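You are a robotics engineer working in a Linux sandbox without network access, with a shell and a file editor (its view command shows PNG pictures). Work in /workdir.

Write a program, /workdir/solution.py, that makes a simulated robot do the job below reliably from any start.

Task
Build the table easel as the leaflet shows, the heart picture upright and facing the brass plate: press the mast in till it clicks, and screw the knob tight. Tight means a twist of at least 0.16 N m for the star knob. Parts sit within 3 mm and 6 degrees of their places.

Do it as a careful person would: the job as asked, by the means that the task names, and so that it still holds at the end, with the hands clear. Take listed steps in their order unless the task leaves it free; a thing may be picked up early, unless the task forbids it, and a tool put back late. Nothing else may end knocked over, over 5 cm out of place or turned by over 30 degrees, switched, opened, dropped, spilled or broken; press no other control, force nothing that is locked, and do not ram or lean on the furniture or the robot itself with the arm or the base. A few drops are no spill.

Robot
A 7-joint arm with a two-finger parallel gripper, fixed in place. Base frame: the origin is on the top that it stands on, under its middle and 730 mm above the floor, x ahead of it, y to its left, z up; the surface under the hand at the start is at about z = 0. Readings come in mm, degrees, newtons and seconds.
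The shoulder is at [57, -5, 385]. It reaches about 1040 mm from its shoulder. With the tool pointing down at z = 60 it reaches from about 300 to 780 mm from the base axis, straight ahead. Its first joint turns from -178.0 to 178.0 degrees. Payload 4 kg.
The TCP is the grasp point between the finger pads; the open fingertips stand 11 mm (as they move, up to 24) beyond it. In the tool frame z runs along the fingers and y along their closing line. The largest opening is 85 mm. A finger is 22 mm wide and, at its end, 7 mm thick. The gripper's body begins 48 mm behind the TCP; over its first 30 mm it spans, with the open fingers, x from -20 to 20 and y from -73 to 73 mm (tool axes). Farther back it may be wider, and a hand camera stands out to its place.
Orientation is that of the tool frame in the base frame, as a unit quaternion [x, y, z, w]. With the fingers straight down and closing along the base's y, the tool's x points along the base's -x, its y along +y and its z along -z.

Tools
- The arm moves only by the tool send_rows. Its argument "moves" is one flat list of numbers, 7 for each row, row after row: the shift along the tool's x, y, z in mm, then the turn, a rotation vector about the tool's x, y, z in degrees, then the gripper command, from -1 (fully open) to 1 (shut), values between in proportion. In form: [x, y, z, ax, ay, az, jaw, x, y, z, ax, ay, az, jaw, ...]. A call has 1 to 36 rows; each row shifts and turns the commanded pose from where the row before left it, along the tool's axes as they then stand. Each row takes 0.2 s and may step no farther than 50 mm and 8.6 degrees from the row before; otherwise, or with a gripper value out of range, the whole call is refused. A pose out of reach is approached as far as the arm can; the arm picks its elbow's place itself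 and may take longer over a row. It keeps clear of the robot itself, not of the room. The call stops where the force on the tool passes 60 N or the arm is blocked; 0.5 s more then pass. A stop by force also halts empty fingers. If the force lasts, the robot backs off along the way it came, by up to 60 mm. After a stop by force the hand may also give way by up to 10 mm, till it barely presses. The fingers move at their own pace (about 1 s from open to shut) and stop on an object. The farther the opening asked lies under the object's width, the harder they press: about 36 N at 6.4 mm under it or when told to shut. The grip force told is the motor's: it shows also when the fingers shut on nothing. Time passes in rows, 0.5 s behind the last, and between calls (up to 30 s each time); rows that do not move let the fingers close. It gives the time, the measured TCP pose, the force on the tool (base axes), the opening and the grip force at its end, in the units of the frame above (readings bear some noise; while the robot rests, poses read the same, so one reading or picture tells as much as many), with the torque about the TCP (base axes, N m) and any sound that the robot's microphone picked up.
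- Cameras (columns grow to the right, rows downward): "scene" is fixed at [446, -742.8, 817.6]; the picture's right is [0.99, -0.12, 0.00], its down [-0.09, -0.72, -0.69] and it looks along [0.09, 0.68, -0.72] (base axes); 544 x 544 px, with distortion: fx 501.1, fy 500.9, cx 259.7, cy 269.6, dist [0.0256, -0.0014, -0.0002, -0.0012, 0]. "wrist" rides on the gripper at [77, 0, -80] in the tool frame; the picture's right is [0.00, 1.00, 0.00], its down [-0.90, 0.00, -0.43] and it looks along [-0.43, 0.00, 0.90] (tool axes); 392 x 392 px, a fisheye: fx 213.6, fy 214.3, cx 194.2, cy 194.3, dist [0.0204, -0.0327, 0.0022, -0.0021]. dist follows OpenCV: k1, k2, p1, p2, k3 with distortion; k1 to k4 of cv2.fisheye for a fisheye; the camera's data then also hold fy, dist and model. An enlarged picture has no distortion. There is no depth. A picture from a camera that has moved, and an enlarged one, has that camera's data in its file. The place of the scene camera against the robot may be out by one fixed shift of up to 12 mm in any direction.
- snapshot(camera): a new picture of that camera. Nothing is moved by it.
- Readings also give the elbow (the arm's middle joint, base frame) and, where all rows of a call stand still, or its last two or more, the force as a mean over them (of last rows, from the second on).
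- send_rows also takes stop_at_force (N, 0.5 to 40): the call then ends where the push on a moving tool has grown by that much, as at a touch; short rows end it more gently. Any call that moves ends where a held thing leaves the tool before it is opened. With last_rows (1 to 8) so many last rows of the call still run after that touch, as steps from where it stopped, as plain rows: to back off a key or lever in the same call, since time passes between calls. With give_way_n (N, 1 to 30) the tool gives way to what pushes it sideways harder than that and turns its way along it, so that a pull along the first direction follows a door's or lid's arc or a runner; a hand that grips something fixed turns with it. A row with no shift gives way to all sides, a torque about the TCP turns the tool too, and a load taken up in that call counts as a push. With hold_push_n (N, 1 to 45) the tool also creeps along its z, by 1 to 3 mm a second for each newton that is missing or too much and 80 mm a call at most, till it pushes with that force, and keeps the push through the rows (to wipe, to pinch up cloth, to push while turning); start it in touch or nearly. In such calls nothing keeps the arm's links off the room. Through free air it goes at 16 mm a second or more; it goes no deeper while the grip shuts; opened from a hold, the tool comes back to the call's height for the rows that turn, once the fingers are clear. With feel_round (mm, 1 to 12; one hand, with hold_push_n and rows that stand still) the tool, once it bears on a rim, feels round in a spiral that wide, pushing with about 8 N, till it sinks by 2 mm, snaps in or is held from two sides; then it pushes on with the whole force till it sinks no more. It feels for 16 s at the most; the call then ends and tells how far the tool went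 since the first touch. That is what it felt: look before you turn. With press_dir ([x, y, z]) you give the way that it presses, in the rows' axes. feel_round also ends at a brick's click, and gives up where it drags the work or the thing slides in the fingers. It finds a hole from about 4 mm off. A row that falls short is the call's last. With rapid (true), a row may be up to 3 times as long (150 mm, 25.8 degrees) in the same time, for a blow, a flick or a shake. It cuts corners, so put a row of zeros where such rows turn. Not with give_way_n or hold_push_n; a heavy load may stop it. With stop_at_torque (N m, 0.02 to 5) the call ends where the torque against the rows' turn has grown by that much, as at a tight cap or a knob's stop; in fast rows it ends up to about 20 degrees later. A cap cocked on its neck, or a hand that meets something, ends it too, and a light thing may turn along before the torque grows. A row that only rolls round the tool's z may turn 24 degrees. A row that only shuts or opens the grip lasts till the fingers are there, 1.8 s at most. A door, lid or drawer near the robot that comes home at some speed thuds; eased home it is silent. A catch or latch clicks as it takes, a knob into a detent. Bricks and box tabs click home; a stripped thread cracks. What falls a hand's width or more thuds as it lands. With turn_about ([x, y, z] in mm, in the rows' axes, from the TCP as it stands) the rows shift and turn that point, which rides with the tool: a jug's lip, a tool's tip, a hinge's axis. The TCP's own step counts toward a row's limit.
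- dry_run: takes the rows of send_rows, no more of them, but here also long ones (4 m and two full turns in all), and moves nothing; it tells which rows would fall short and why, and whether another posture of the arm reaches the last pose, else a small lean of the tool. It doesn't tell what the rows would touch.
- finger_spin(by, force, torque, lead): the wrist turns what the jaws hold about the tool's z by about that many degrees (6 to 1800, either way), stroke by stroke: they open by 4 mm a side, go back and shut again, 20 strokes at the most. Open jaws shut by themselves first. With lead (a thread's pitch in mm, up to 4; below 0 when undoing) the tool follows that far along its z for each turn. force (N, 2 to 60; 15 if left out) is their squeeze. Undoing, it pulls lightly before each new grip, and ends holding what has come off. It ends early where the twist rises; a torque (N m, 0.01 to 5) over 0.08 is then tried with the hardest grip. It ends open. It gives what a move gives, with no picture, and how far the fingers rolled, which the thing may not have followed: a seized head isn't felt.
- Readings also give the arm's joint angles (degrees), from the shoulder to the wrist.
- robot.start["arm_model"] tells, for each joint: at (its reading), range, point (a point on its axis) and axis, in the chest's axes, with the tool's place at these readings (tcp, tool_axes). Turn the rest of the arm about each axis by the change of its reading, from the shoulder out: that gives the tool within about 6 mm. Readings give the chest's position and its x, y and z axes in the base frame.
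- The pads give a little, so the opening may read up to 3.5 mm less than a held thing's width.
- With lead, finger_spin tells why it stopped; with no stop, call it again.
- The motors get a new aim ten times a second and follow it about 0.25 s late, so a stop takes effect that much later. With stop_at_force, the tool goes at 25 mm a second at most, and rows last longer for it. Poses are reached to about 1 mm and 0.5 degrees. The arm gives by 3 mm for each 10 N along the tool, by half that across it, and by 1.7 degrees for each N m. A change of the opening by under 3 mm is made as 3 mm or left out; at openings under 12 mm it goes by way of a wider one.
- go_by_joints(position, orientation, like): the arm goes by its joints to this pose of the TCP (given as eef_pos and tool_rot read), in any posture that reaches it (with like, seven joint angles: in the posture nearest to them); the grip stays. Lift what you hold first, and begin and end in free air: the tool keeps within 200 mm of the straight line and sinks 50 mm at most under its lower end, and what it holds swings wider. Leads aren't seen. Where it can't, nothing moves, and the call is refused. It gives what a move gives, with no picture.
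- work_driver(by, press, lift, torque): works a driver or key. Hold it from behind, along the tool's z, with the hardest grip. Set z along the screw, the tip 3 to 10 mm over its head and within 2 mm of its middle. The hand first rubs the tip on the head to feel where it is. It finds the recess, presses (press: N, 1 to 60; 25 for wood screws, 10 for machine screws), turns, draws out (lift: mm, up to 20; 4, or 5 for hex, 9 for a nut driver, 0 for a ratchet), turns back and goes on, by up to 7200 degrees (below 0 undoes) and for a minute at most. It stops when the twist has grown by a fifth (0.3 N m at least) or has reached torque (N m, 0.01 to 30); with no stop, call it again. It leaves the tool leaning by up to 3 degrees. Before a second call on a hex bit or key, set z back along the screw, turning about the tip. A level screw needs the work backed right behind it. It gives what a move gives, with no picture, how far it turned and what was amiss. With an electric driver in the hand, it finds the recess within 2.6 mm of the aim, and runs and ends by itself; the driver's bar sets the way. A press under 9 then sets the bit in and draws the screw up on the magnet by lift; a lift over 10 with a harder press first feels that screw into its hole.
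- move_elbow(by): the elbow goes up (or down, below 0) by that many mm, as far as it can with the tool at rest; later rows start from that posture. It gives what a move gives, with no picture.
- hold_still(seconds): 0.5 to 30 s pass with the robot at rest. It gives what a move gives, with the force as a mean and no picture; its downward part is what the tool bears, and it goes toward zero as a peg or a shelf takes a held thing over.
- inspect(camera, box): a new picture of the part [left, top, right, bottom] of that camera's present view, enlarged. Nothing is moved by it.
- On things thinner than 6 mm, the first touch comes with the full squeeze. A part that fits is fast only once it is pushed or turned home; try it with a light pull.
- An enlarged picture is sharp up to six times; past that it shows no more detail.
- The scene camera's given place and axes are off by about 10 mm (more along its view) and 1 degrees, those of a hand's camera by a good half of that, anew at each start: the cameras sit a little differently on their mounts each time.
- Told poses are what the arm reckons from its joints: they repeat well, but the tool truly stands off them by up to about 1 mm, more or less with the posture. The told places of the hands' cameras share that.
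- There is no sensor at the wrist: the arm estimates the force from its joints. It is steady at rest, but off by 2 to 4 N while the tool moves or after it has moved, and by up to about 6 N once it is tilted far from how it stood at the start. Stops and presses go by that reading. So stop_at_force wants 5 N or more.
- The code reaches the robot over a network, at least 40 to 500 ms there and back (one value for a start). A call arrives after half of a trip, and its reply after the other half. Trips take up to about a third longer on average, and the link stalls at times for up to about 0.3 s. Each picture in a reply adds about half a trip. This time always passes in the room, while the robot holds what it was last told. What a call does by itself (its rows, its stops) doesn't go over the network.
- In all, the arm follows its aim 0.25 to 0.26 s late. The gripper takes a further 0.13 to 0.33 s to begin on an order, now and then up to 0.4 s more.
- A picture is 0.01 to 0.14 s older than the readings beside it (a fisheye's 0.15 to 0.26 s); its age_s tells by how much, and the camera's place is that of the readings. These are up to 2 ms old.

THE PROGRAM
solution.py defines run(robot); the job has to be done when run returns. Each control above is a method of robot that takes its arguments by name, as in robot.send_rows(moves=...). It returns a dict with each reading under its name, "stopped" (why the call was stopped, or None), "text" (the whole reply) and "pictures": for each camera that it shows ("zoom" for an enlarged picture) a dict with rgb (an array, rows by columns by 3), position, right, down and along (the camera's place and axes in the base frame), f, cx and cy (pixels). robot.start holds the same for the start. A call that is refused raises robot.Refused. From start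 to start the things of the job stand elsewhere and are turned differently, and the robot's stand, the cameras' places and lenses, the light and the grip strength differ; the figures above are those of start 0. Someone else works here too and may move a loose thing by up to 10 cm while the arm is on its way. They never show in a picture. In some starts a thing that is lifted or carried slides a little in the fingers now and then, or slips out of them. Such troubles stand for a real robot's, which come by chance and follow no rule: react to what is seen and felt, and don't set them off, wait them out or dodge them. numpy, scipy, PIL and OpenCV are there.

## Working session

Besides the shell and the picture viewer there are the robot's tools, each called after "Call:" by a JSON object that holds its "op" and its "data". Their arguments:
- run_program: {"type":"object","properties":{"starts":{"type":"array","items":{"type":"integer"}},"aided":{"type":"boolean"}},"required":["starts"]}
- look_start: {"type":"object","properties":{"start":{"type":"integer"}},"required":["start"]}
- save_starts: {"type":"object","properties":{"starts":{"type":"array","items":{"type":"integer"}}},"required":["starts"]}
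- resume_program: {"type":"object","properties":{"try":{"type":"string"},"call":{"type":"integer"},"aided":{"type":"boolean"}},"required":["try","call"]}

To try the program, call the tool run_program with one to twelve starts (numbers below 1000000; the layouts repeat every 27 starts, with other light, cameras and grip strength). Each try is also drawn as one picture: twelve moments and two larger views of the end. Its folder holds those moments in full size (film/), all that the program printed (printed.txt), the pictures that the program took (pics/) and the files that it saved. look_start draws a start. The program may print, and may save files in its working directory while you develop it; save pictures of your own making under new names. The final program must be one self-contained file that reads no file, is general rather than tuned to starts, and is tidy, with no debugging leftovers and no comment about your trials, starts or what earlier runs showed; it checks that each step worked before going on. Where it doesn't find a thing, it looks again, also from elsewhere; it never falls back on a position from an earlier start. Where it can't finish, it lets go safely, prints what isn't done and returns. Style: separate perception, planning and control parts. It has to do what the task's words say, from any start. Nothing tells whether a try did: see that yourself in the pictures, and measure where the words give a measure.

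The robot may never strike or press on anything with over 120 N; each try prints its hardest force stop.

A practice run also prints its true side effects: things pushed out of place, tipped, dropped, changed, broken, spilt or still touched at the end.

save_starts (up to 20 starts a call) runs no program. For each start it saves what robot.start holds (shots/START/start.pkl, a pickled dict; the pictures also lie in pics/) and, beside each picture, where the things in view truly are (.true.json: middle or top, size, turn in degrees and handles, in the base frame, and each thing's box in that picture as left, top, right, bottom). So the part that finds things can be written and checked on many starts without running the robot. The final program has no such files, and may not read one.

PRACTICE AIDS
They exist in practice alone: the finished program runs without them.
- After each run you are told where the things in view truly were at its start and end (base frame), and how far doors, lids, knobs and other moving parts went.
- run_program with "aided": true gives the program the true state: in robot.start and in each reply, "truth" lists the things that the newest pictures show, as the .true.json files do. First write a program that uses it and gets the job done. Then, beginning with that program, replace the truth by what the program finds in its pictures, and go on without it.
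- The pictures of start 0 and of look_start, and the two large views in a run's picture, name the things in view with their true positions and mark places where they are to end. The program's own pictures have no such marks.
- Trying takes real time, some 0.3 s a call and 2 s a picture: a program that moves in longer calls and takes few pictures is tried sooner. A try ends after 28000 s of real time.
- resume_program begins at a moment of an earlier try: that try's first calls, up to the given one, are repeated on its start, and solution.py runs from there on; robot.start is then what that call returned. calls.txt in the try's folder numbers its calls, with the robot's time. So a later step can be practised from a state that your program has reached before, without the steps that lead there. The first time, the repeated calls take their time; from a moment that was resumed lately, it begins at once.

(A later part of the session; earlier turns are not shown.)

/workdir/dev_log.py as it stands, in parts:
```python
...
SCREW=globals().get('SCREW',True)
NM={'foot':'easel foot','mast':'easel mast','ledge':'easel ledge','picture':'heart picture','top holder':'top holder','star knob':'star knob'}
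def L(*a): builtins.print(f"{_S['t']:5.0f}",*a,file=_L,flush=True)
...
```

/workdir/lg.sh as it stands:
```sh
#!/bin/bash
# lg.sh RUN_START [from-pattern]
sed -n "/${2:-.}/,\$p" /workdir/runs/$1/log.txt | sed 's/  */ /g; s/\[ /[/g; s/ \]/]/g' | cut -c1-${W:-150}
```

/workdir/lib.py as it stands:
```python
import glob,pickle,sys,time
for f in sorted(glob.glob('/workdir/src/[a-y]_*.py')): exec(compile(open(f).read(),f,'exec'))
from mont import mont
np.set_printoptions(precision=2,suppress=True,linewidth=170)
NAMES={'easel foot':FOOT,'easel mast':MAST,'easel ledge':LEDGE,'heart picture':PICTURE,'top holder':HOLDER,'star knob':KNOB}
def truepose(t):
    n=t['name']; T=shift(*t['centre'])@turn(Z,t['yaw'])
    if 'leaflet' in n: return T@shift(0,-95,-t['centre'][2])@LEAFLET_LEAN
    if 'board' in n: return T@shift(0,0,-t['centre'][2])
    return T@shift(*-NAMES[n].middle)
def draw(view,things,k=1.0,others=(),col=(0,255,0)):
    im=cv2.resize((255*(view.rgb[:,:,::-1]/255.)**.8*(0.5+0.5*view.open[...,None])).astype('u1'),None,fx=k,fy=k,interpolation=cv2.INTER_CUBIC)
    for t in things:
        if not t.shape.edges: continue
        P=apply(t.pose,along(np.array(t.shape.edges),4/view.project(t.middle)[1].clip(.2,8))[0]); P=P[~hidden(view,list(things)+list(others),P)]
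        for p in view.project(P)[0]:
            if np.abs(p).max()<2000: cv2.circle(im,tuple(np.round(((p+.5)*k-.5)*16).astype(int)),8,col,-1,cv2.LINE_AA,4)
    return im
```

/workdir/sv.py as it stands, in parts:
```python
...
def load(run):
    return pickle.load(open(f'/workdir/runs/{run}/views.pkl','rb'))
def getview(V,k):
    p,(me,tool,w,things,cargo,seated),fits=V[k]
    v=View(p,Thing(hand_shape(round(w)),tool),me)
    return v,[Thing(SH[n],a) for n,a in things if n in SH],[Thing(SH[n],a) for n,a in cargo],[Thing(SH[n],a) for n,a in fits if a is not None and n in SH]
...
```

View /workdir/v/sv.png

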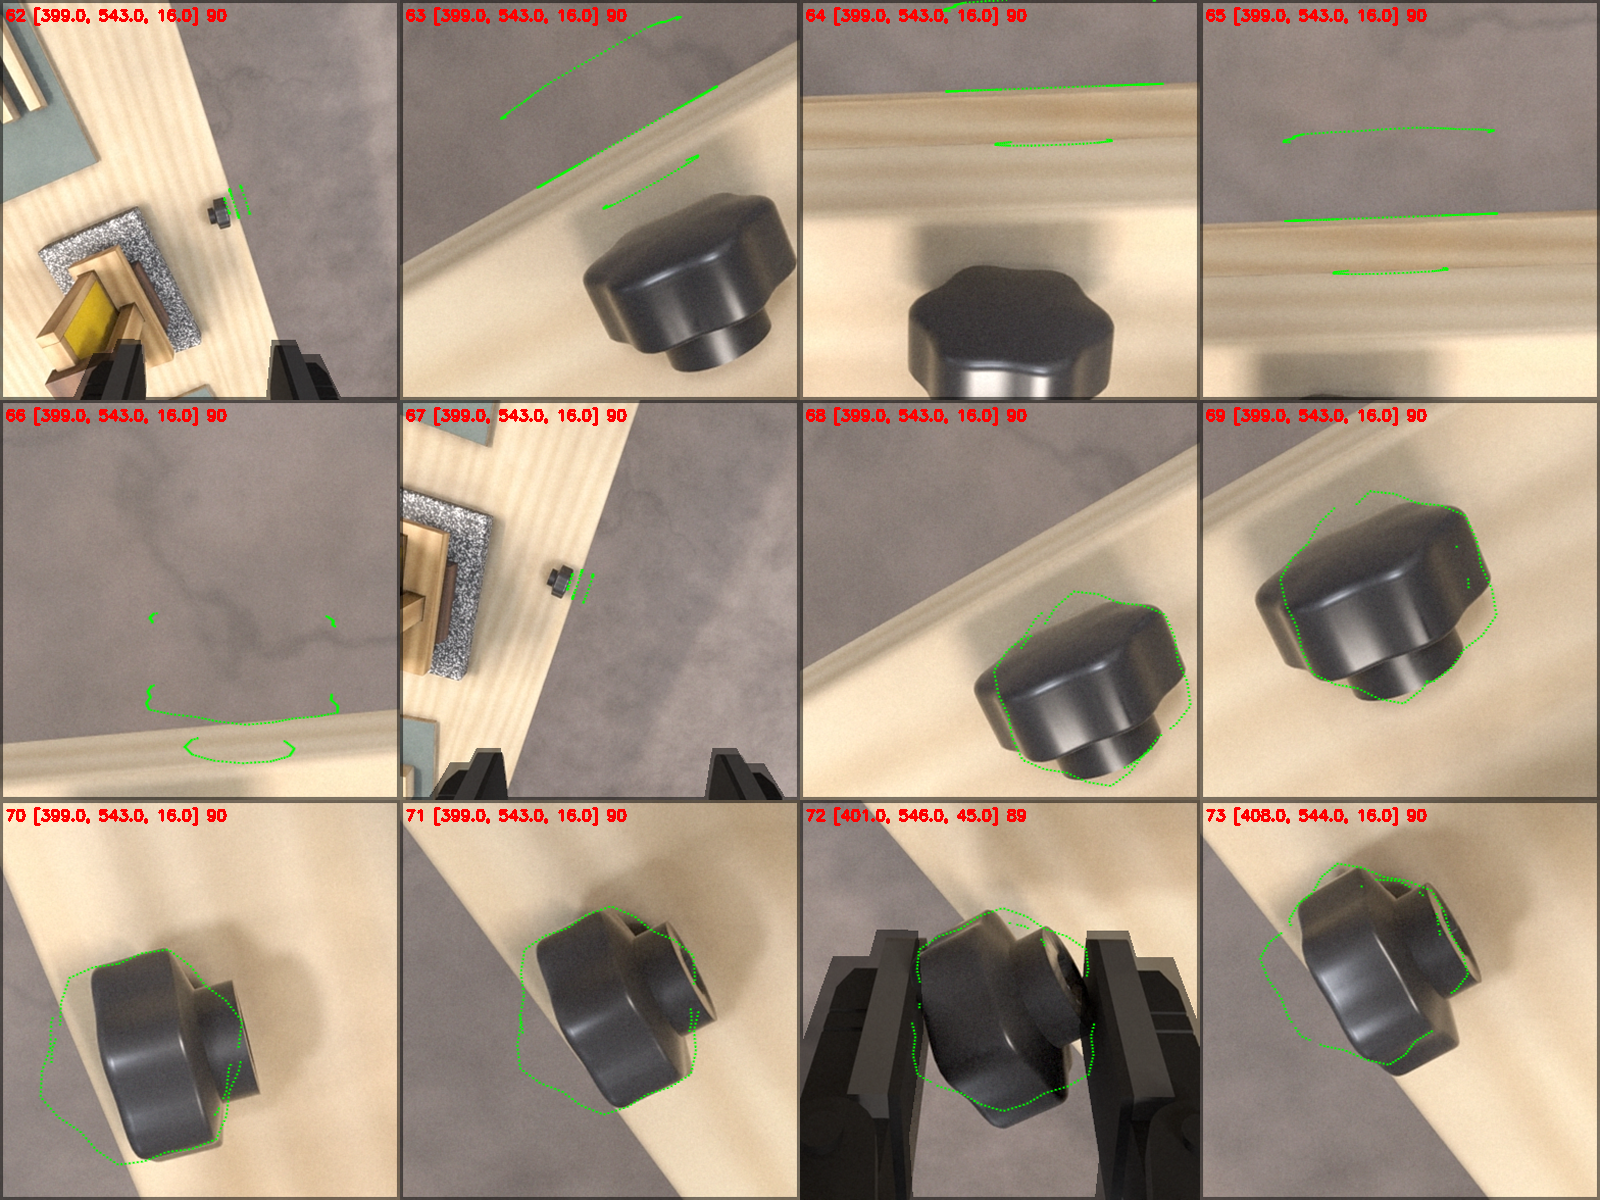

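```bash
cd /workdir && sed -n '260,316p' src/b_shapes.py; cat src/c_vision.py
```

```text
    "walnut": ((0.20, 0.60), (0.10, 0.40), (-2.0, -0.3)),
    "granite": ((-0.08, 0.15), (-0.08, 0.15), (-1.2, 0.3)),
    "yellow": ((0.00, 0.45), (0.45, 3.00), (-1.2, 1.0)),
    "brass": ((0.00, 0.60), (0.85, 3.00), (-2.0, 0.5)),
    "red": ((0.45, 3.00), (-0.30, 0.40), (-2.0, 0.3)),
    "white": ((-0.08, 0.15), (-0.08, 0.15), (-0.4, 1.5)),
    "black": ((-0.08, 0.15), (-0.12, 0.10), (-3.0, -0.6)),
    "print": ((-0.08, 0.60), (-0.08, 0.80), (-3.0, -0.5)),
    "felt": ((-0.30, 0.00), (-0.05, 0.25), (-1.5, 0.3)),
}

FOOT, MAST, LEDGE, PICTURE, HOLDER, KNOB = (
    make() for make in (foot_shape, mast_shape, ledge_shape, picture_shape, holder_shape, KnobShape))
LEAFLET, LEAFLET_LEAN = leaflet_shape(), turn(X, 59)
MAT = Shape("mat", [(-125, 125, -120, 120, 0, 9)], outline(-125, 125, -120, 120, 9), [("felt", (-125, 125, -120, 120, 8, 9))], 2)
RACKS = {MAST: block("stand", "beech", (-25, 25, -20, 20, 0, 24)),
         PICTURE: block("rails", "beech", (-40, 40, 8.9, 21, 0, 20)).joined(block("", "beech", (-40, 40, -21, -8.9, 0, 20)))}

# The order of the leaflet: each part's seat in the foot's frame, the part that it goes on or in, and how far above
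# its seat it first meets that (entry) and has passed the bevels (neck).
Step = collections.namedtuple("Step", "seat base entry neck")
STEPS = {MAST: Step(shift(0, 20, 30), FOOT, 22, 20.5),
         LEDGE: Step(shift(0, 9.5, 52), MAST, 150, 138.5),
         PICTURE: Step(shift(0, -2.1, 64), LEDGE, 6, 4.5),
         HOLDER: Step(shift(0, 9.5, 175), MAST, 27, 15),
         KNOB: Step(shift(0, 20, 201.5), MAST, 1, None)}


@functools.lru_cache(None)
def easel_shape(*parts):
    """The foot with these parts in their seats."""
    return easel_shape(*parts[:-1]).joined(parts[-1], STEPS[parts[-1]].seat[:3, 3]) if parts else FOOT


# The ways that a part can lie; the first is upright.
SIDES = [np.eye(4), turn(X, 90), turn(X, -90), turn(X, 180), turn(Y, 90), turn(Y, -90)]
RESTS = {FOOT: SIDES[:1], MAST: [SIDES[0], SIDES[1], SIDES[4]], LEDGE: SIDES, PICTURE: SIDES, HOLDER: SIDES,
         KNOB: [SIDES[0], SIDES[3], SIDES[1], turn(X, 47)]}


def turned_about(pivot, axis, count):
    """So many turns about an axis through the pivot, both as they are and after a half turn about the other of y and z."""
    return np.array([shift(*pivot) @ turn(Y + Z - axis, flip) @ turn(axis, roll) @ shift(*-np.array(pivot))
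                     for flip in (0, 180) for roll in np.arange(count) * 360 / count])


# The ways that a part fills nearly the same space; the first is the right one.
LIKES = {MAST: turned_about((0, 0, 82), Z, 1), LEDGE: turned_about(LEDGE.middle, Z, 2),
         PICTURE: turned_about(PICTURE.middle, Y, 4), HOLDER: turned_about(HOLDER.middle, Z, 4)}

# What lies behind the table, in the frame of the leaflet's front edge.
WALL = Shape("wall", [(-1500, 1500, 390, 900, -700, 1500)])

# The robot's own plate, column and post.
POST = np.array([-65, 165])
PEDESTAL = Thing(Shape("pedestal", [(-125, 125, -150, 235, 0, 105), (5, 115, -55, 55, 0, 440),
                                    (POST[0] - 40, POST[0] + 40, POST[1] - 40, POST[1] + 40, 0, 1100)]), np.eye(4))


# ======================================================================================
# Perception
# ======================================================================================

def blur(image, sigma):
    return cv2.GaussianBlur(np.float32(image), (0, 0), sigma)


def lookup(image, pixels):
    pixels = np.asarray(pixels, np.float32)
    return cv2.remap(image, pixels[..., 0], pixels[..., 1], cv2.INTER_LINEAR, borderMode=cv2.BORDER_REPLICATE)


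class View:
    """An enlarged picture of the wrist camera."""

    def __init__(self, picture, hand, mount):
        self.rgb, self.size, self.hand = picture["rgb"], len(picture["rgb"]), hand
        self.lens = np.array([[picture["f"], 0, picture["cx"]], [0, picture["f"], picture["cy"]], [0, 0, 1]])
        red, green, blue = np.moveaxis(blur(self.rgb, 0.7), 2, 0)
        self.tone = np.dstack([(red + green + blue) / 3, 1.5 * (red - green), 1.5 * (green - blue)])
        self.settle(mount, hand)

    def settle(self, mount, *covers):
        """Sets how the camera sat on the hand, and blanks out the things that cover the view."""
        self.pose, self.fields = self.hand.pose @ mount, {}
        self.open = np.pad(np.ones((self.size - 6, self.size - 6), np.float32), 3)
        self.unexplained = np.ones_like(self.open)
        for thing in covers:
            for box in thing.shape.boxes:
                points = apply(inverse(self.pose) @ thing.pose, skin(box, 25))
                points = points[points[:, 2] > 15] @ self.lens.T
                if len(points):
                    cv2.fillConvexPoly(self.open, cv2.convexHull((points[:, :2] / points[:, 2:]).astype(np.int32)), 0)

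    def discount(self, things):
        """Lets the edges of known things count for nothing in a search."""
        for thing in things:
            if thing.shape.edges and self.shows(thing.middle, thing.shape.radius):
                others = [other for other in things if other is not thing]
                thing = Thing(thing.shape, fit([self], [thing], others, (2, 2, 0.5, 0.2, 0.2, 1))[0])
                _, pixels, _, scales = traced(self, thing.pose, *along(np.array(thing.shape.edges), 1)[:2], [thing, *others])
                for pixel, scale in zip(pixels.round().astype(int).tolist(), scales):
                    cv2.circle(self.unexplained, pixel, int(2 + 0.8 * scale), 0, -1)
        self.fields = {}

    def project(self, points):
        """The pixels of points, and how many pixels a millimetre spans there."""
        p = apply(inverse(self.pose), points) @ self.lens.T
        depth = np.maximum(p[..., 2], 1)
        return p[..., :2] / depth[..., None], self.lens[0, 0] / depth

    def shows(self, points, margin=0.0):
        pixels, scale = self.project(points)
        return np.abs(pixels - self.size / 2).max(-1) < self.size / 2 + margin * np.minimum(scale, 5)

    def likeness(self):
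        """How much each pixel looks like each material."""
        red, green, blue = np.moveaxis(np.log(blur(self.rgb, 1.2) + 12), 2, 0)
        bright = (red + green + blue) / 3
        colours = np.dstack([red - green, green - blue, bright - np.percentile(bright, 85)])
        likeness = np.zeros((len(MATERIALS), self.size, self.size), np.float16)
        for k, (low, high) in enumerate(np.float32(list(MATERIALS.values())).swapaxes(1, 2)):
            inside = np.minimum(colours - low, high - colours) / np.float32([0.08, 0.1, 0.4])
            likeness[k] = np.clip(1 + inside, 0, 1).prod(-1)
        likeness[list(MATERIALS).index("yellow"), blur(self.rgb, 2).min(2) > GLARE] = 1
        return likeness

    def field(self, scale):
        """The way that edges run (as a doubled angle) within about so many pixels, and whether a pixel counts."""
        level = int(np.clip(round(2 * np.log2(scale)), 0, 10))
        if level not in self.fields:
            scale = 2 ** (level / 2)
            tone = blur(self.tone, 0.2 + scale / 8)
            dy, dx = np.gradient(tone, axis=(0, 1)) / (tone[..., :1] + 30)
            xx, yy, xy = (dx * dx).sum(2), (dy * dy).sum(2), (dx * dy).sum(2)
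            way = np.dstack([yy - xx, -2 * xy]) * (self.open * self.unexplained / (xx + yy + FAINT ** 2))[..., None]
            way = (blur(way, scale) - 0.7 * blur(way, 3 * scale)) * (1 + 0.8 * scale)
            way /= np.sqrt(0.5 + (way ** 2).sum(2, keepdims=True))
            self.fields = dict(list(self.fields.items())[-1:])
            self.fields[level] = np.float32(np.dstack([way, self.open]))
        return self.fields[level]

    def rate(self, shape, poses, slack, shown=True):
        """For a stack of poses: the evidence of edges within the slack and of colours; the share and the amount in sight."""
        points, directions, spots, materials = shape.marks
        n, local = len(points), inverse(self.pose) @ poses
        eye = unit(inverse(local)[:, :3, 3] - shape.focus)
        facing = shape.sight[(np.degrees(np.arcsin(eye[:, 2])) / 10.01 + 9).astype(int), (azimuth(eye) / 10.01 + 18).astype(int)]
        m = (self.lens @ local[:, :3]).astype(np.float32).swapaxes(0, 1).reshape(-1, 4)
        u, v, depth = (m[:, :3] @ np.float32(np.vstack([points, spots]).T) + m[:, 3:]).reshape(3, len(poses), -1)
        depth = np.maximum(depth, 1)
        u, v = u / depth, v / depth
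        du, dv, dz = (m[:, :3] @ np.float32(directions.T)).reshape(3, len(poses), -1)
        du, dv = du - u[:, :n] * dz, dv - v[:, :n] * dz
        length = np.sqrt(du * du + dv * dv) + 1e-3
        field = cv2.remap(self.field(slack * self.lens[0, 0] / depth[:, 0].mean()), u, v, cv2.INTER_LINEAR)
        counted = facing * shown * field[..., 2]
        edge = (counted[:, :n] * (field[:, :n, 0] * (du * du - dv * dv) + field[:, :n, 1] * 2 * du * dv) / length).sum(1)
        whole = (facing[:, :n] * length).sum(1) + 1
        share = (counted[:, :n] * length).sum(1) / whole
        rows, columns = (np.clip(w[:, n:], 0, self.size - 1).astype(int) for w in (v, u))
        colour = (self.likeness[materials, rows, columns] * counted[:, n:]).sum(1) / (counted[:, n:].sum(1) + 0.5)
        return np.array([edge / whole, colour * share, share, whole * share / self.lens[0, 0]])


FAINT, GLARE = 0.03, 215


def hidden(view, things, points):
    return np.any([thing.hides(view.pose[:3, 3], points) for thing in things], 0)


def traced(view, at, points, directions, things):
    """Which points on a shape's edges show past the things; and their pixels, tangents and pixels per millimetre."""
    pixels, scale = view.project(apply(at, points))
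    tangents = view.project(apply(at, points + directions))[0] - pixels
    keep = (lookup(view.open, pixels[None])[0] > 0.9) & (np.linalg.norm(tangents, axis=1) > 0.2 * scale)
    keep &= ~hidden(view, things, apply(at, points))
    return keep, pixels[keep], tangents[keep], scale[keep]


def tones_across(view, pixels, normals, offsets):
    """The tones at offsets along the normals, each as a mean along the edge."""
    grid = pixels[:, None, None] + offsets[:, None, None] * normals[:, None, None]
    grid = grid + np.arange(-4, 5)[:, None] * (normals @ [[0, 1], [-1, 0]])[:, None, None]
    return lookup(view.tone, grid.reshape(len(pixels), -1, 2)).reshape(len(pixels), len(offsets), -1, 3).mean(2)


def proof(view, thing, others):
    """By how many millimetres a thing's edges that show boldly outweigh those that don't."""
    _, pixels, tangents, scale = traced(view, thing.pose, *along(np.array(thing.shape.edges), 1)[:2], [thing, *others])
    if not len(pixels):
        return 0.0
    offsets = np.add.outer(np.array([-1, 1]) * max(1, 0.35 * scale.mean()), np.array([-0.4, 0, 0.4]) * scale.mean())
    tones = tones_across(view, pixels, unit(tangents) @ [[0, 1], [-1, 0]], offsets.ravel())
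    bold = np.linalg.norm(tones[:, :3] - tones[:, 3:], axis=2).max(1) / (tones[..., 0].mean(1) + 30) / (2 * FAINT)
    return np.sum((bold ** 3 - 1) / (bold ** 3 + 1) * np.linalg.norm(tangents, axis=1) / scale)


def find_edges(view, pixels, normals, slack):
    """How far along the normals the picture's edges lie from these pixels, and how clear they are."""
    reach = np.ceil(2.5 * slack) + 1
    across = np.arange(-reach, reach + 0.1, 0.5)
    profile = tones_across(view, pixels, normals, across)
    steep = 2 * np.linalg.norm(np.gradient(profile, axis=1), axis=2) / (profile[..., :1].mean(1) + 30)
    peaks = (steep[:, 1:-1] >= steep[:, :-2]) & (steep[:, 1:-1] > steep[:, 2:])
    k = np.argmax(peaks * np.sqrt(steep[:, 1:-1]) * np.exp(-0.5 * (across[1:-1] / slack) ** 2), 1)
    rows = np.arange(len(pixels))
    a, b, c = (steep[rows, k + j] for j in range(3))
    offsets = across[k + 1] + 0.25 * np.clip((a - c) / np.minimum(a - 2 * b + c, -1e-9), -1, 1)
    return offsets, np.minimum(b / FAINT, 1) * peaks[rows, k]


def fit(views, things, others, spread, start=None, axes=np.eye(3)):
    """Lays the edges of things that move as one onto those in the views.

    The first thing is believed to be at its pose within the spread (along the axes, and about them at its middle).
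    Returns its best pose and how firmly the views hold that (as an inverse covariance).
    """
    believed = pose(axes, things[0].middle)
    members = [(thing.shape, inverse(believed) @ thing.pose) for thing in things]
    now = believed if start is None else start @ inverse(members[0][1])
    edges = np.vstack([apply(at, np.array(shape.edges)) for shape, at in members])
    prior, firmness = np.diag(1 / np.square(spread)), np.zeros((6, 6))
    for slack in (3, 2, 1.5, 1.2, 1):
        slopes, misses, weights = [np.zeros((0, 6))], [[]], [[]]
        for view in views:
            points, directions, owners = along(edges, 8 / view.project(now[:3, 3])[1].clip(0.2, 8))
            covers = others + [Thing(shape, now @ at) for shape, at in members]
            keep, pixels, tangents, scale = traced(view, now, points, directions, covers)
            if keep.any():
                points, normals = points[keep], unit(tangents) @ [[0, 1], [-1, 0]]
                moves = [view.project(apply(now, points + 0.01 * axis))[0] - pixels for axis in (X, Y, Z)]
                pull = 100 * np.einsum("kij,ij->ik", moves, normals)
                offsets, clear = find_edges(view, pixels, normals, slack)
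                slopes.append(np.c_[pull, np.radians(np.cross(points, pull))])
                misses.append(offsets)
                shared = np.bincount(owners[keep])[owners[keep]] * (0.05 + (0.12 * scale) ** 2)
                weights.append(clear ** 2 / (slack ** 2 + shared))
        slopes, misses, weights = np.vstack(slopes), np.concatenate(misses), np.concatenate(weights)
        step, drift = np.zeros(6), to_vector(inverse(believed) @ now)
        for _ in range(4):
            weighted = slopes.T * weights / (1 + ((misses - slopes @ step) / (0.6 * slack)) ** 2)
            firmness = weighted @ slopes
            step = np.linalg.solve(firmness + prior, weighted @ misses - prior @ drift)
        now = now @ from_vector(step)
    return now @ members[0][1], firmness


def evidence(views, shape, poses, slack, others=()):
    """How well the views show the shape at each of a stack of poses (from about 0 to 1), and on how much edge.

    What the others hide is reckoned for the first pose.
    """
    sums, middles = np.zeros((4, len(poses))), apply(poses, shape.middle)
    for view in views:
        shown = ~hidden(view, others, apply(poses[0], np.vstack(shape.marks[::2])))
        near = np.flatnonzero(view.shows(middles, 0.8 * shape.radius))
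        near = near[np.argsort(view.project(middles[near])[1])]
        for k in range(0, len(near), 1500):
            sums[:, near[k:k + 1500]] += view.rate(shape, poses[near[k:k + 1500]], slack, shown)
    edge, colour = sums[0] / np.hypot(sums[2], 0.6), sums[1] / (sums[2] + 0.01)
    return edge * np.minimum(0.3 + 0.7 * colour, 2 * colour), sums[3]


def score(*arguments):
    return evidence(*arguments)[0]


def weighed(merits, amounts):
    """Scores of rival poses, in which of two that fit alike the one that accounts for more edge is better."""
    return merits * (amounts / (amounts.max() + 1e-9)) ** 0.4


def distinct(shape, poses, scores, apart, count):
    """The indices of the best poses that differ by more than a distance."""
    order = np.argsort(-scores)[:3000]
    corners, chosen = apply(poses[order], shape.corners[[0, 3, 5]]), []
    while len(order) and len(chosen) < count:
        chosen.append(order[0])
        keep = np.linalg.norm(corners - corners[0], axis=2).max(1) > apart
        order, corners = order[keep], corners[keep]
    return chosen


def climb(views, shape, seeds, spread, slack, others=(), axes=np.eye(3), doubt=lambda poses: 0):
    """Improves poses by random steps that shrink from the spread on."""
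    random = np.random.default_rng(0)
    finest = 1.2 / max(view.project(apply(seeds[0], shape.middle))[1].clip(0.2, 8) for view in views)
    size = 1.0
    while True:
        steps = random.normal(size=(max(40, 500 // len(seeds)), 6)) * spread * size
        steps[0] = 0
        pivots = pose(axes, apply(seeds, shape.middle))[:, None]
        tries = pivots @ from_vector(steps) @ inverse(pivots) @ seeds[:, None]
        every = tries.reshape(-1, 4, 4)
        scores = (score(views, shape, every, max(slack * size, finest), others) - doubt(every)).reshape(len(seeds), -1)
        seeds, scores = tries[np.arange(len(seeds)), scores.argmax(1)], scores.max(1)
        seeds = seeds[distinct(shape, seeds, scores, slack, max(4, int(0.7 * len(seeds))))]
        size *= 0.75
        if slack * size < 0.6 * finest:
            return seeds


def resting(shape, rest):
    """The pose of a shape that lies in this way with its middle over the origin."""
    return shift(*-apply(rest, shape.middle)[:2], -apply(rest, shape.points)[:, 2].min()) @ rest


def draped(shape, at, ground):
    """The pose tilted and raised so that it follows the ground under its lower corners."""
    corners = apply(at, shape.corners)
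    low = corners[np.argsort(corners[:, 2])[:4]]
    pivot, heights = low.mean(0), np.broadcast_to(np.atleast_2d(ground(low))[0], 4)
    along_x, along_y, z = np.linalg.lstsq(np.c_[np.radians(low - pivot)[:, :2], np.ones(4)], heights, rcond=None)[0]
    return from_vector([*pivot[:2], z, along_y, -along_x, 0]) @ shift(*-pivot) @ at


def nearest_rest(thing):
    return min(RESTS[thing.shape], key=lambda rest: angle(rest[2, :3], thing.pose[2, :3]))


def lay_out(views, shape, rest, sites, step):
    """Poses of a shape at rest on the sites, at all turns; sites that show none of its colours are left out."""
    rest = resting(shape, rest)
    middles, likely = sites + apply(rest, shape.middle), np.zeros(len(sites), bool)
    for view in views:
        pixels, scale = view.project(middles)
        near = view.shows(middles, shape.radius / 2)
        if near.any():
            tint = view.likeness[np.unique(shape.marks[3])].max(0) * view.open
            tint = blur(tint, min(30, shape.radius * np.median(scale[near]) / 5))
            likely[near] |= tint[tuple(pixels[near].astype(int).clip(0, view.size - 1).T[::-1])] > 0.15
    span = 360 / shape.turns if angle(rest[:3, 2], Z) < 1 else 360
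    across = np.linalg.norm(np.ptp(apply(rest, shape.corners), axis=0)[:2])
    count = int(np.ceil(np.radians(span) * across / 2.4 / step))
    turns = np.float32(turn(Z, np.arange(count) * span / count) @ rest)
    return (np.float32(pose(position=sites[likely]))[:, None] @ turns).reshape(-1, 4, 4)


def clashes(part, others):
    """Whether a part reaches deep into another thing; the racks have holes for it."""
    points = apply(part.pose, part.shape.points)
    return part.shape in STEPS and any(thing.distance(points) < (-3 if thing.shape is MAT else -9)
                                       for thing in others if thing.shape not in RACKS.values())


def search(views, shape, rests, ground, centre, radius, hints=(), others=(), doubt=lambda poses: 0, tilt=None):
    """The best score and pose of a shape within the radius: at one of the rests or, if clearly so, off it by some tilt."""
    tilt = (5 if shape in STEPS else 0.7) if tilt is None else tilt
    step = 3 + 0.12 * np.prod(shape.high - shape.low) ** (1 / 3)
    ticks = np.arange(-radius, radius + 1, step)
    sites = np.stack(np.meshgrid(centre[0] + ticks, centre[1] + ticks, 0.0), -1).reshape(-1, 3)
    sites = sites[np.linalg.norm((sites - centre)[:, :2], axis=1) <= radius]
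    sites = np.unique(np.vstack([sites + np.outer(heights, Z) for heights in np.atleast_2d(ground(sites))]), axis=0)
    flat, merits = np.zeros((0, 4, 4)), np.zeros(0)
    for rest in rests:
        laid = lay_out(views, shape, rest, sites, step)
        for some in np.array_split(laid, len(laid) // 100000 + 1) if len(laid) else ():
            flat, merits = np.r_[flat, some], np.r_[merits, score(views, shape, some, 0.6 * step) - doubt(some)]
            best = np.argsort(-merits)[:3000]
            flat, merits = flat[best], merits[best]
    if not len(flat):
        return 0.0, None
    flat = flat[distinct(shape, flat, merits, 2 * step, 40)]
    loose = [*hints, *flat, *(draped(shape, at, ground) for at in flat[:12] if tilt == 5)]
    found, swing = [], np.degrees(step / shape.radius) / 2
    for seeds, sag, lean in [(flat, 0, 0)] * (tilt <= 5) + [(np.array(loose), 2, tilt)] * (tilt > 0):
        spread = np.array([step / 2, step / 2, sag, lean, lean, swing])
        for at in climb(views, shape, seeds, spread, 0.6 * step, doubt=doubt):
            at = fit(views, [Thing(shape, at)], list(others), (5, 5, 0.6 + sag, 0.15 + lean, 0.15 + lean, 3))[0]
            found.append((at, np.sum(doubt(at[None])) + 0.04 * (lean > 0) + 0.08 * clashes(Thing(shape, at), others)))
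    return best_of(views, shape, *zip(*found), 0.5, others)


def leanings(shape):
    """All the ways that a part may lean, about 20 degrees apart."""
    ups = [turn(Z, a)[:3, :3] @ turn(Y, e)[:3, 2] for e in range(0, 181, 18)
           for a in np.arange(0, 360 / shape.turns, 90 / max(0.25, np.ceil(4 * np.sin(np.radians(e)) - 1e-6)))]
    return [inverse(frame(up, up + (0.3, 1, 0.1))) for up in ups]


def search_fallen(views, shape, ground, centre, radius, hints=(), others=(), doubt=lambda poses: 0):
    """The best score and pose of a part that lies in any way or leans on something."""
    merit, at = search(views, shape, RESTS[shape], ground, centre, radius, hints, others, doubt)
    if merit > 0.42:
        return merit, at
    hints = [*hints] + [at] * (at is not None)
    rival = search(views, shape, leanings(shape), ground, centre, radius, hints, others, doubt, 8)
    return max((merit, at), rival, key=lambda found: found[0])


def best_of(views, shape, poses, doubts, slack, others):
    """The score and pose of the best of some fits."""
    merits, amounts = np.hstack([evidence(views, shape, at[None], slack, others) for at in poses])
    best = np.argmax(weighed(merits, amounts) - doubts)
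    return merits[best] - doubts[best], poses[best]


def which_way(view, thing, others, favour):
    """The pose of a part, of those that fill the same space, that edges and colours prove best; the given one has a favour."""
    shape = thing.shape
    poses = [fit([view], [Thing(shape, at)], others, (1, 1, 0.6, 0.5, 0.5, 1))[0] for at in thing.pose @ LIKES[shape]]
    merits = [proof(view, Thing(shape, at), others) + 400 * view.rate(shape, at[None], 1)[1, 0] for at in poses]
    return poses[np.argmax(merits + favour * np.eye(len(poses))[0])]


def turned_from(shape, last):
    """A doubt against poses that are turned over from the last one known."""
    return lambda poses: 0.12 * ((gap(last, poses)[1] if shape.turns == 1 else angle(last[:3, 2], poses[:, :3, 2])) > 70)


def find_held(view, cargo, others=()):
    """The best score and pose of a part between the pads; it may have slid along them or swung about their axis."""
    shape, hand, axes = cargo.shape, view.hand, view.hand.pose[:3, :3]
    fingers = [Thing(Shape("pads", hand.shape.boxes[[0, 1, 4, 5]]), hand.pose), *others]
    pads, spin = hand.pose @ shift(z=hand.shape.high[2] - 8), 10 * (shape is KNOB)
    slides = [(x, 0, z, 0, swing, 0) for x in range(-12, 13, 3) for z in range(-9, 16, 3) for swing in range(-45, 46, 3)]
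    seeds = pads @ from_vector([np.zeros(6), *slides]) @ inverse(pads) @ cargo.pose
    if shape in (LEDGE, PICTURE, HOLDER):
        level = unit(np.cross(axes[:, 1], Z))
        seeds = np.r_[seeds, pose(position=np.arange(-1.6, 1.6, 0.03)[:, None] * shape.radius * level) @ cargo.pose]

    def doubt(poses):
        spine = shape.corners * ((0, 0, 1) if spin else 1)
        moved = np.linalg.norm(apply(poses, spine) - apply(cargo.pose, spine), axis=2).mean(1)
        return 0.025 * np.sqrt(moved.clip(0, 16)) + 0.0008 * spin * angle(poses[:, :3, 2], cargo.pose[:3, 2]).clip(0, 12)

    seeds = seeds[distinct(shape, seeds, weighed(*evidence([view], shape, seeds, 2, fingers)) - doubt(seeds), 4, 12)]
    seeds = climb([view], shape, np.array([cargo.pose, *seeds]), np.array((1.5, 0, 1.5, 0, 1.5, spin)), 2, fingers, axes)
    seeds = [*seeds, *(shift(z=-sag) @ cargo.pose for sag in (0, 1.5, 3, 4.5, 6))]
    seeds += [pads @ turn(Y, swing) @ inverse(pads) @ cargo.pose for swing in (-9, -6, -3, 3, 6, 9)]
    spread = (1.5, 0.4, 1.5, 0.06, 0.6 if spin else 1.5, 0.06 + spin)
    found = np.array([fit([view], [Thing(shape, at)], fingers, spread, axes=axes)[0] for at in seeds])
    return best_of([view], shape, found, doubt(found), 0.3, fingers)


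def true_mount(told, sightings, foot):
    """How the camera truly sits on the hand, from views of the foot; also the foot's pose and the worst misfit."""
    def misfits(x):
        mount, where = told @ from_vector(x[:6]), foot.pose @ from_vector(x[6:])
        out = [x[:6] / (6, 6, 8, 0.7, 0.7, 0.7), where[2, 3:], np.degrees(where[:2, 2]) / 0.1]
        for view, seen, firmness in sightings:
            seen = Thing(FOOT, view.hand.pose @ mount @ inverse(view.pose) @ seen)
            off = np.r_[apply(where, FOOT.middle) - seen.middle, to_vector(where @ inverse(seen.pose))[3:]]
            doubt = np.linalg.inv(firmness + 1e-3 * np.eye(6)) + np.diag(np.square([0.4, 0.4, 0.4, 0.1, 0.1, 0.1]))
            out.append(np.linalg.solve(np.linalg.cholesky(doubt), off))
        return np.concatenate(out)

    best = least_squares(misfits, np.zeros(12))
    return told @ from_vector(best.x[:6]), foot.pose @ from_vector(best.x[6:]), np.abs(best.fun).max()
```

```bash
cd /workdir && for r in runs/0{1,2,3}*_start*; do [ -f $r/log.txt ] && awk -v r=$r '/ DROP /{d=1} /slipped out/{ if(!d) print r,$0; d=0}' $r/log.txt; done | cut -c6-70; W=150 ./lg.sh 033_start58 "slipped out" | grep -v -E "swing|arrived|  low " | head -75
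```

```text
015_start15   471 PRINT The star knob: it slipped out of the fing
016_start15   161 PRINT The picture: it slipped out of the finger
016_start4   128 PRINT The ledge: it slipped out of the fingers.
017_start9   198 PRINT The ledge: it slipped out of the fingers.
017_start9   355 PRINT The top holder: it slipped out of the fing
019_start13   324 PRINT The picture: it slipped out of the finger
019_start17   182 PRINT The ledge: it slipped out of the fingers.
019_start23   191 PRINT The ledge: it slipped out of the fingers.
021_start35   245 PRINT The picture: it slipped out of the finger
021_start50   298 PRINT The top holder: it slipped out of the fin
022_start35   358 PRINT The picture: it slipped out of the finger
023_start40   185 PRINT The ledge: it slipped out of the fingers.
023_start40   232 PRINT The ledge: it slipped out of the fingers.
023_start40   638 PRINT The ledge: it slipped out of the fingers.
023_start41   245 PRINT The ledge: it slipped out of the fingers.
024_start48   364 PRINT The top holder: it slipped out of the fin
024_start63   201 PRINT The ledge: it slipped out of the fingers.
026_start56   243 PRINT The ledge: it slipped out of the fingers.
033_start58   155 PRINT The mast: it slipped out of the fingers.
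033_start60   500 PRINT The top holder: it slipped out of the fin
033_start62   598 PRINT The top holder: it slipped out of the fin
033_start62   774 PRINT The top holder: it slipped out of the fin
 155 PRINT The mast: it slipped out of the fingers.
 158 search mast n=1 v27 0.30 [367.6 -181.5 94.5] err [-1.4 0.5 -0.5] yaw -1.4 tilt 0.1/0 1s
 158 search mast n=1L v27 0.27 [369.6 -179.3 100.7] err [0.6 2.7 5.7] yaw 1.0 tilt 0.9/0 13s
 177 search mast n=1 v28 0.42 [368.6 -182.4 94.8] err [-0.4 -0.4 -0.2] yaw -1.6 tilt 0.5/0 1s
 177 way [409. 300.] FLIP
 177 GRASP mast [-4. 0. 45.] lean 60 w14 +32
 187 search mast n=1 v29 0.40 [369.4 -181.4 84.6] err [0.4 0.6 -10.4] yaw -1.9 tilt 177.9/0 1s
 187 way [490. 421.] 
 196 grip 13.9 39.3 [0.7, -0.8, -1.5] 
 199 in hand v30 [-0.6 -0.2 0.7 -0. 0.3 0.] 0.34 err [-0.4 0.4 -10.] yaw -0.0 tilt 178.3/0
 199 DEST [425.5 193. 10.6] False
 199 low 26 z 154 q [69. 57. 36. 123. 5. -0. -84.] 2s
 210 in hand v31 [-0.8 -0. 1.1 -0. 0.7 -0.] 0.36 err [8.2 -4.6 -0.6] yaw -14.8 tilt 89.3/92
 210 DEST [425.5 193. 10.6] False
 214 line 13 5.0 off [0.5 -0.2 5.2] 0.4 F [1.1 1.5 0.3] STOP 
 217 GRASP mast [-4. 0. 132.] lean 15 w14 +14
 230 search mast n=1 v32 0.36 [498.7 151.2 10.5] err [6.7 -3.8 -0.5] yaw 1.8 tilt 89.9/90 1s
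 230 way [320. 319.] 
 238 grip 13.9 40.2 [-0.5, 1.7, 0.7] 
 242 in hand v33 [0.1 -0.4 -0.5 0. -0. 0.1] 0.38 err [7.5 -3.5 -0.1] yaw -87.8 tilt 89.8/90
 242 DEST [500. 150. -0.4] False
 242 low 30 z 121 q [-34. 68. -21. 98. 127. -66. -24.] 2s
 254 in hand v34 [0.4 -0.1 -0.2 0. 0.1 0.] 0.36 err [-1.2 -0.4 9.1] yaw 0.9 tilt 0.2/180
 254 DEST [500. 150. -0.4] False
 259 line 35 5.0 off [0.7 -0.3 35.1] 0.5 F [1.5 3.5 1.5] STOP 
 262 GRASP mast [0. 0. 132.] lean 0 w14 +32
 276 search mast n=1 v35 0.34 [502.2 149.2 95.2] err [-0.8 0.2 9.2] yaw -1.2 tilt 0.4/180 1s
 276 way [352. 315.] 
 284 grip 13.9 39.7 [-0.3, 1.5, 3.2] 
 287 in hand v36 [-0. -0.1 0.4 0. 0. -0.] 0.30 err [-0.1 0. 9.5] yaw -0.3 tilt 0.4/180
 287 DEST [504.6 -31.8 29.6] True
 287 low 15 z 165 q [8. 31. 18. 103. -13. 48. 34.] 1s
 294 in hand v37 [-4. -0. 7.5 -0. 2.2 0.] 0.36 err [-3.6 -1.2 5.1] yaw 0.1 tilt 2.2/179
 294 easel v38 0.26 err [-0.6 -0.4 -0.3] yaw -1.0 tilt 0.0/0
 294 DEST [504.5 -31.4 29.7] True
 297 line 3 8.0 off [-0.1 0.3 0.] 0.2 F [-0.3 1. 1.7] 
 305 helix off [-0.7 0.4 0.2] F [0.3 -0.4 0.9] 
 306 in hand v39 [-0.2 0.1 -0.1 -0. -0.2 -0.] 0.35 err [-4.6 -1. 5.] yaw 0.1 tilt 0.3/178
 308 line 24 6.0 off [-0.1 -0.2 12.9] 0.5 F [0. 1.8 0.4] STOP 
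 310 in hand v40 [0. 0.1 -1.5 0. -3. -0.] 0.29 err [-4. -1.5 6.2] yaw 0.2 tilt 3.2/178
 312 line 17 6.0 off [1. -0.4 14.1] 0.2 F [-1.2 0.8 1.4] STOP 
 314 in hand v41 [-0.5 -0.1 1. -0. 0.1 0.] 0.30 err [-4.5 -2. 4.8] yaw -0.2 tilt 0.1/179
 316 line 15 7.5 off [0.1 -0.1 13.2] 0.1 F [-0.8 0.4 0.4] STOP 
 317 in hand v42 [-0.1 0.1 1.1 0. 0.1 -0.] 0.28 err [-4.5 -2. 3.8] yaw -0.2 tilt 0.2/179
 320 line 10 22.0 off [1.6 0.2 9.7] 0.3 F [-3.2 0. 19.1] 
 322 line 20 14.0 off [4.1 0.7 15.2] 1.1 F [-2.4 0.8 28.9] 
 324 line 26 14.0 off [4.8 0.9 16.2] 1.3 F [-0.7 1.9 29.3] 
 325 line 5 off [1.9 0.9 1.1] 0.9 F [4.3 1.8 -1.7] 
 328 PRINT The mast: it didn't go home.
 328 DEST [504.5 -31.4 29.7] True
 330 in hand v43 [-7.1 0. -4.1 0. 3.3 0.] 0.27 err [-9.4 -3. -5.] yaw -0.3 tilt 3.5/180
 330 easel v44 0.28 err [-0.8 -0.2 -0.] yaw -1.1 tilt 0.0/0
 330 DEST [504.3 -31.2 30.] True
 334 line 3 8.0 off [0.3 0.4 0.3] 0.2 F [-1.3 1.6 1.7] 
 342 helix off [0.3 0.3 -0.] F [0. 1.3 1.3] 
 343 in hand v45 [0.8 0.1 0.2 -0. 0.6 -0.] 0.21 err [-8.7 -3.8 -5.2] yaw 0.2 tilt 0.8/177
 345 line 24 6.0 off [-0. -0.6 17.] 0.6 F [-1. 1.7 1.9] STOP 
 346 in hand v46 [0.8 0. 0.3 0. 0.6 0.] 0.21 err [-8.3 -3.4 -5.5] yaw 0.1 tilt 1.3/177
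 348 line 19 6.0 off [0.2 0.4 17.1] 0.4 F [0. 2.1 2.7] STOP 
 349 in hand v47 [0.2 0. 0. 0. 0.2 0.] 0.20 err [-7.9 -2.7 -5.] yaw 0.1 tilt 0.5/175
 352 line 19 7.5 off [0.3 -0.2 16.9] 0.3 F [0.8 1.2 1.1] STOP 
 353 in hand v48 [0.5 -0. -0.6 -0. -0. -0.] 0.20 err [-7.4 -2.9 -4.6] yaw -0.4 tilt 0.0/175
 356 line 19 9.0 off [0.3 0.2 17.4] 0.2 F [0.5 1.1 2.6] STOP 
 357 in hand v49 [0.1 0. 0.4 0. 0.3 -0.] 0.20 err [-6.9 -2.6 -5.1] yaw 0.1 tilt 0.3/175
 360 PRINT The mast: it didn't go home.
 360 DEST [504.3 -31.2 30.] True
 362 in hand v50 [-2.7 -0.1 -0.4 0. -2.1 0.] 0.29 err [-10. -3.9 -4.6] yaw -0.4 tilt 2.2/174
 362 easel v51 0.29 err [-0.6 -0. -0.2] yaw -1.0 tilt 0.1/0
 362 DEST [504.6 -31. 29.8] True
 366 line 3 8.0 off [-0.2 0.2 0.3] 0.3 F [-0.2 1.8 1.1] 
 374 helix off [-0.5 0.4 -0.1] F [-0.8 1.1 0.4] 
 375 in hand v52 [8.6 -0.4 -14.6 -0. -2.7 0.] 0.35 err [-1.3 -0.7 9.] yaw -0.0 tilt 2.5/177
 379 line 18 8.0 off [0. -0.7 -0.4] 0.2 F [-0.2 1.9 0.7] 
 386 helix off [-0.1 -0.3 0.4] F [-1.7 1.1 1.2] 
 388 in hand v53 [0.4 -0. 0.4 0. -1.6 0.] 0.32 err [-1.3 0. 8.8] yaw 0.1 tilt 1.8/179
```

```bash
cd /workdir && export OMP_NUM_THREADS=1; W=150 ./lg.sh 033_start58 "388   in hand" | grep -v -E "swing|arrived|  low " | head -40; python3 - <<'E'
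from sv import *
V=load('033_start58'); ims=[]
for k in (28,29,32,35,36,37):
    v,things,cargo,fits=getview(V,k); im=draw(v,[],560/v.size,cargo); t=V[k][1][5][1]['easel mast']
    cv2.putText(im,f"{k} {t['centre']} {t['tilt']}",(5,20),0,.5,(0,0,255),2); ims.append(im)
cv2.imwrite('v/sv.png',np.vstack([np.hstack(ims[i:i+3]) for i in range(0,6,3)]))
E
```

```text
 388 in hand v53 [0.4 -0. 0.4 0. -1.6 0.] 0.32 err [-1.3 0. 8.8] yaw 0.1 tilt 1.8/179
 389 line 24 6.0 off [0.8 0.4 16.6] 1.4 F [-0.5 1.5 2.3] STOP 
 390 in hand v54 [-1.8 -0.1 0.6 0. -0.9 -0.] 0.29 err [-2.6 -0.3 7.8] yaw 0.1 tilt 2.1/179
 393 line 18 6.0 off [1.1 0.3 16.] 0.2 F [-0.3 1.5 1.1] STOP 
 394 in hand v55 [1. 0. 0.2 -0. 0.7 0.] 0.24 err [-1.7 0. 7.6] yaw 0.1 tilt 0.8/179
 397 line 18 7.5 off [-0.3 0.1 15.8] 0.1 F [-0.2 0.7 1.2] STOP 
 398 in hand v56 [-0.4 0.1 -1. -0. -1.7 -0.] 0.30 err [-2.3 -0.1 8.5] yaw 0.1 tilt 1.7/180
 401 line 19 9.0 off [0.5 -0. 16.9] 0.5 F [0.2 1.6 1.2] STOP 
 402 in hand v57 [0.6 -0. -0.6 0. 0. -0.] 0.28 err [-1.8 -0.9 9.2] yaw -0.4 tilt 0.2/178
 406 PRINT The mast: it didn't go home.
 406 DEST [500. 150. -0.4] False
 406 low 10 z 160 q [25. 35. 10. 106. -12. 36. 22.] 1s
 411 in hand v58 [0.9 -0.1 0.8 -0. 1.6 -0.] 0.35 err [-0.7 -0.9 8.7] yaw 0.3 tilt 2.1/178
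 411 DEST [500. 150. -0.4] False
 415 line 35 5.0 off [0.6 0.1 34.5] 0.2 F [-1.9 1.3 1.6] STOP 
 418 line 85 off [-0.7 0.1 0.7] 0.2 F [-1. 0.8 -1.6] thud
 418 GRASP mast [0. 0. 132.] lean 0 w14 +32
 422 search mast n=1 v59 0.06 [513.4 145.9 85.6] err [-41.6 -78.1 69.6] yaw -7.2 tilt 0.0/90 1s
 426 search mast n=1 v60 0.45 [554.6 222.3 15.4] err [-0.4 -1.7 -0.6] yaw -0.1 tilt 90.0/90 2s
 431 search mast n=1 v61 0.48 [554.9 223.2 15.5] err [-0.1 -0.8 -0.5] yaw -0.0 tilt 90.0/90 1s
 431 way [516. 451.] 
 431 GRASP mast [0. 7. 132.] lean 37 w22 +24
 444 search mast n=1 v62 0.50 [555. 223.4 14.8] err [-0. -0.6 -1.2] yaw -0.1 tilt 89.1/90 1s
 444 way [529. 457.] 
 451 grip 22.1 39.7 [0.8, 2.7, 2.1] 
 455 in hand v63 [-3.8 0.4 5.4 -0. -5. 0.] 0.37 err [-0. 0.5 0.1] yaw 1.0 tilt 83.9/86
 455 DEST [504.6 -31. 29.8] True
 455 low 28 z 118 q [73. 68. 78. 113. -29. 39. 115.] 2s
 465 in hand v64 [-0.2 -0. 0.2 -0. 0. 0.] 0.37 err [-0.3 0.3 -0.4] yaw -1.0 tilt 0.3/2
 465 easel v65 0.38 err [0.1 -0.7 -0.6] yaw -0.8 tilt 0.1/0
 465 DEST [505.3 -31.7 29.4] True
 468 line 3 8.0 off [0.3 -0.2 -0.5] 0.3 F [1.4 -0.7 -0.5] 
 476 helix off [0.3 0.4 0.] F [1.1 -1. -2.6] 
 477 in hand v66 [-2.8 -0.5 2.3 0. -2.6 -0.] 0.44 err [0.1 -2.8 -0.] yaw -0.7 tilt 2.5/1
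 479 line 23 6.0 off [-0.1 -0.6 9.4] 0.7 F [-0.1 -0.2 -1.] STOP 
 481 line 10 22.0 off [0.3 1.1 7.9] 0.8 F [-5.4 2.4 18.] snap
 487 easel v67 0.34 err [0.5 -1.1 -0.6] yaw -0.8 tilt 0.1/0
 487 sits v68 True [-0.1 0.7 0.3 0.1 0.2 0.5] 0.49 err [0.5 -1.8 -0.3] yaw 0.7 tilt 0.3/0
 487 PRINT The mast is in place.
 487 GRASP ledge [50. 0. 12.] lean 15 w52.8 +32
```

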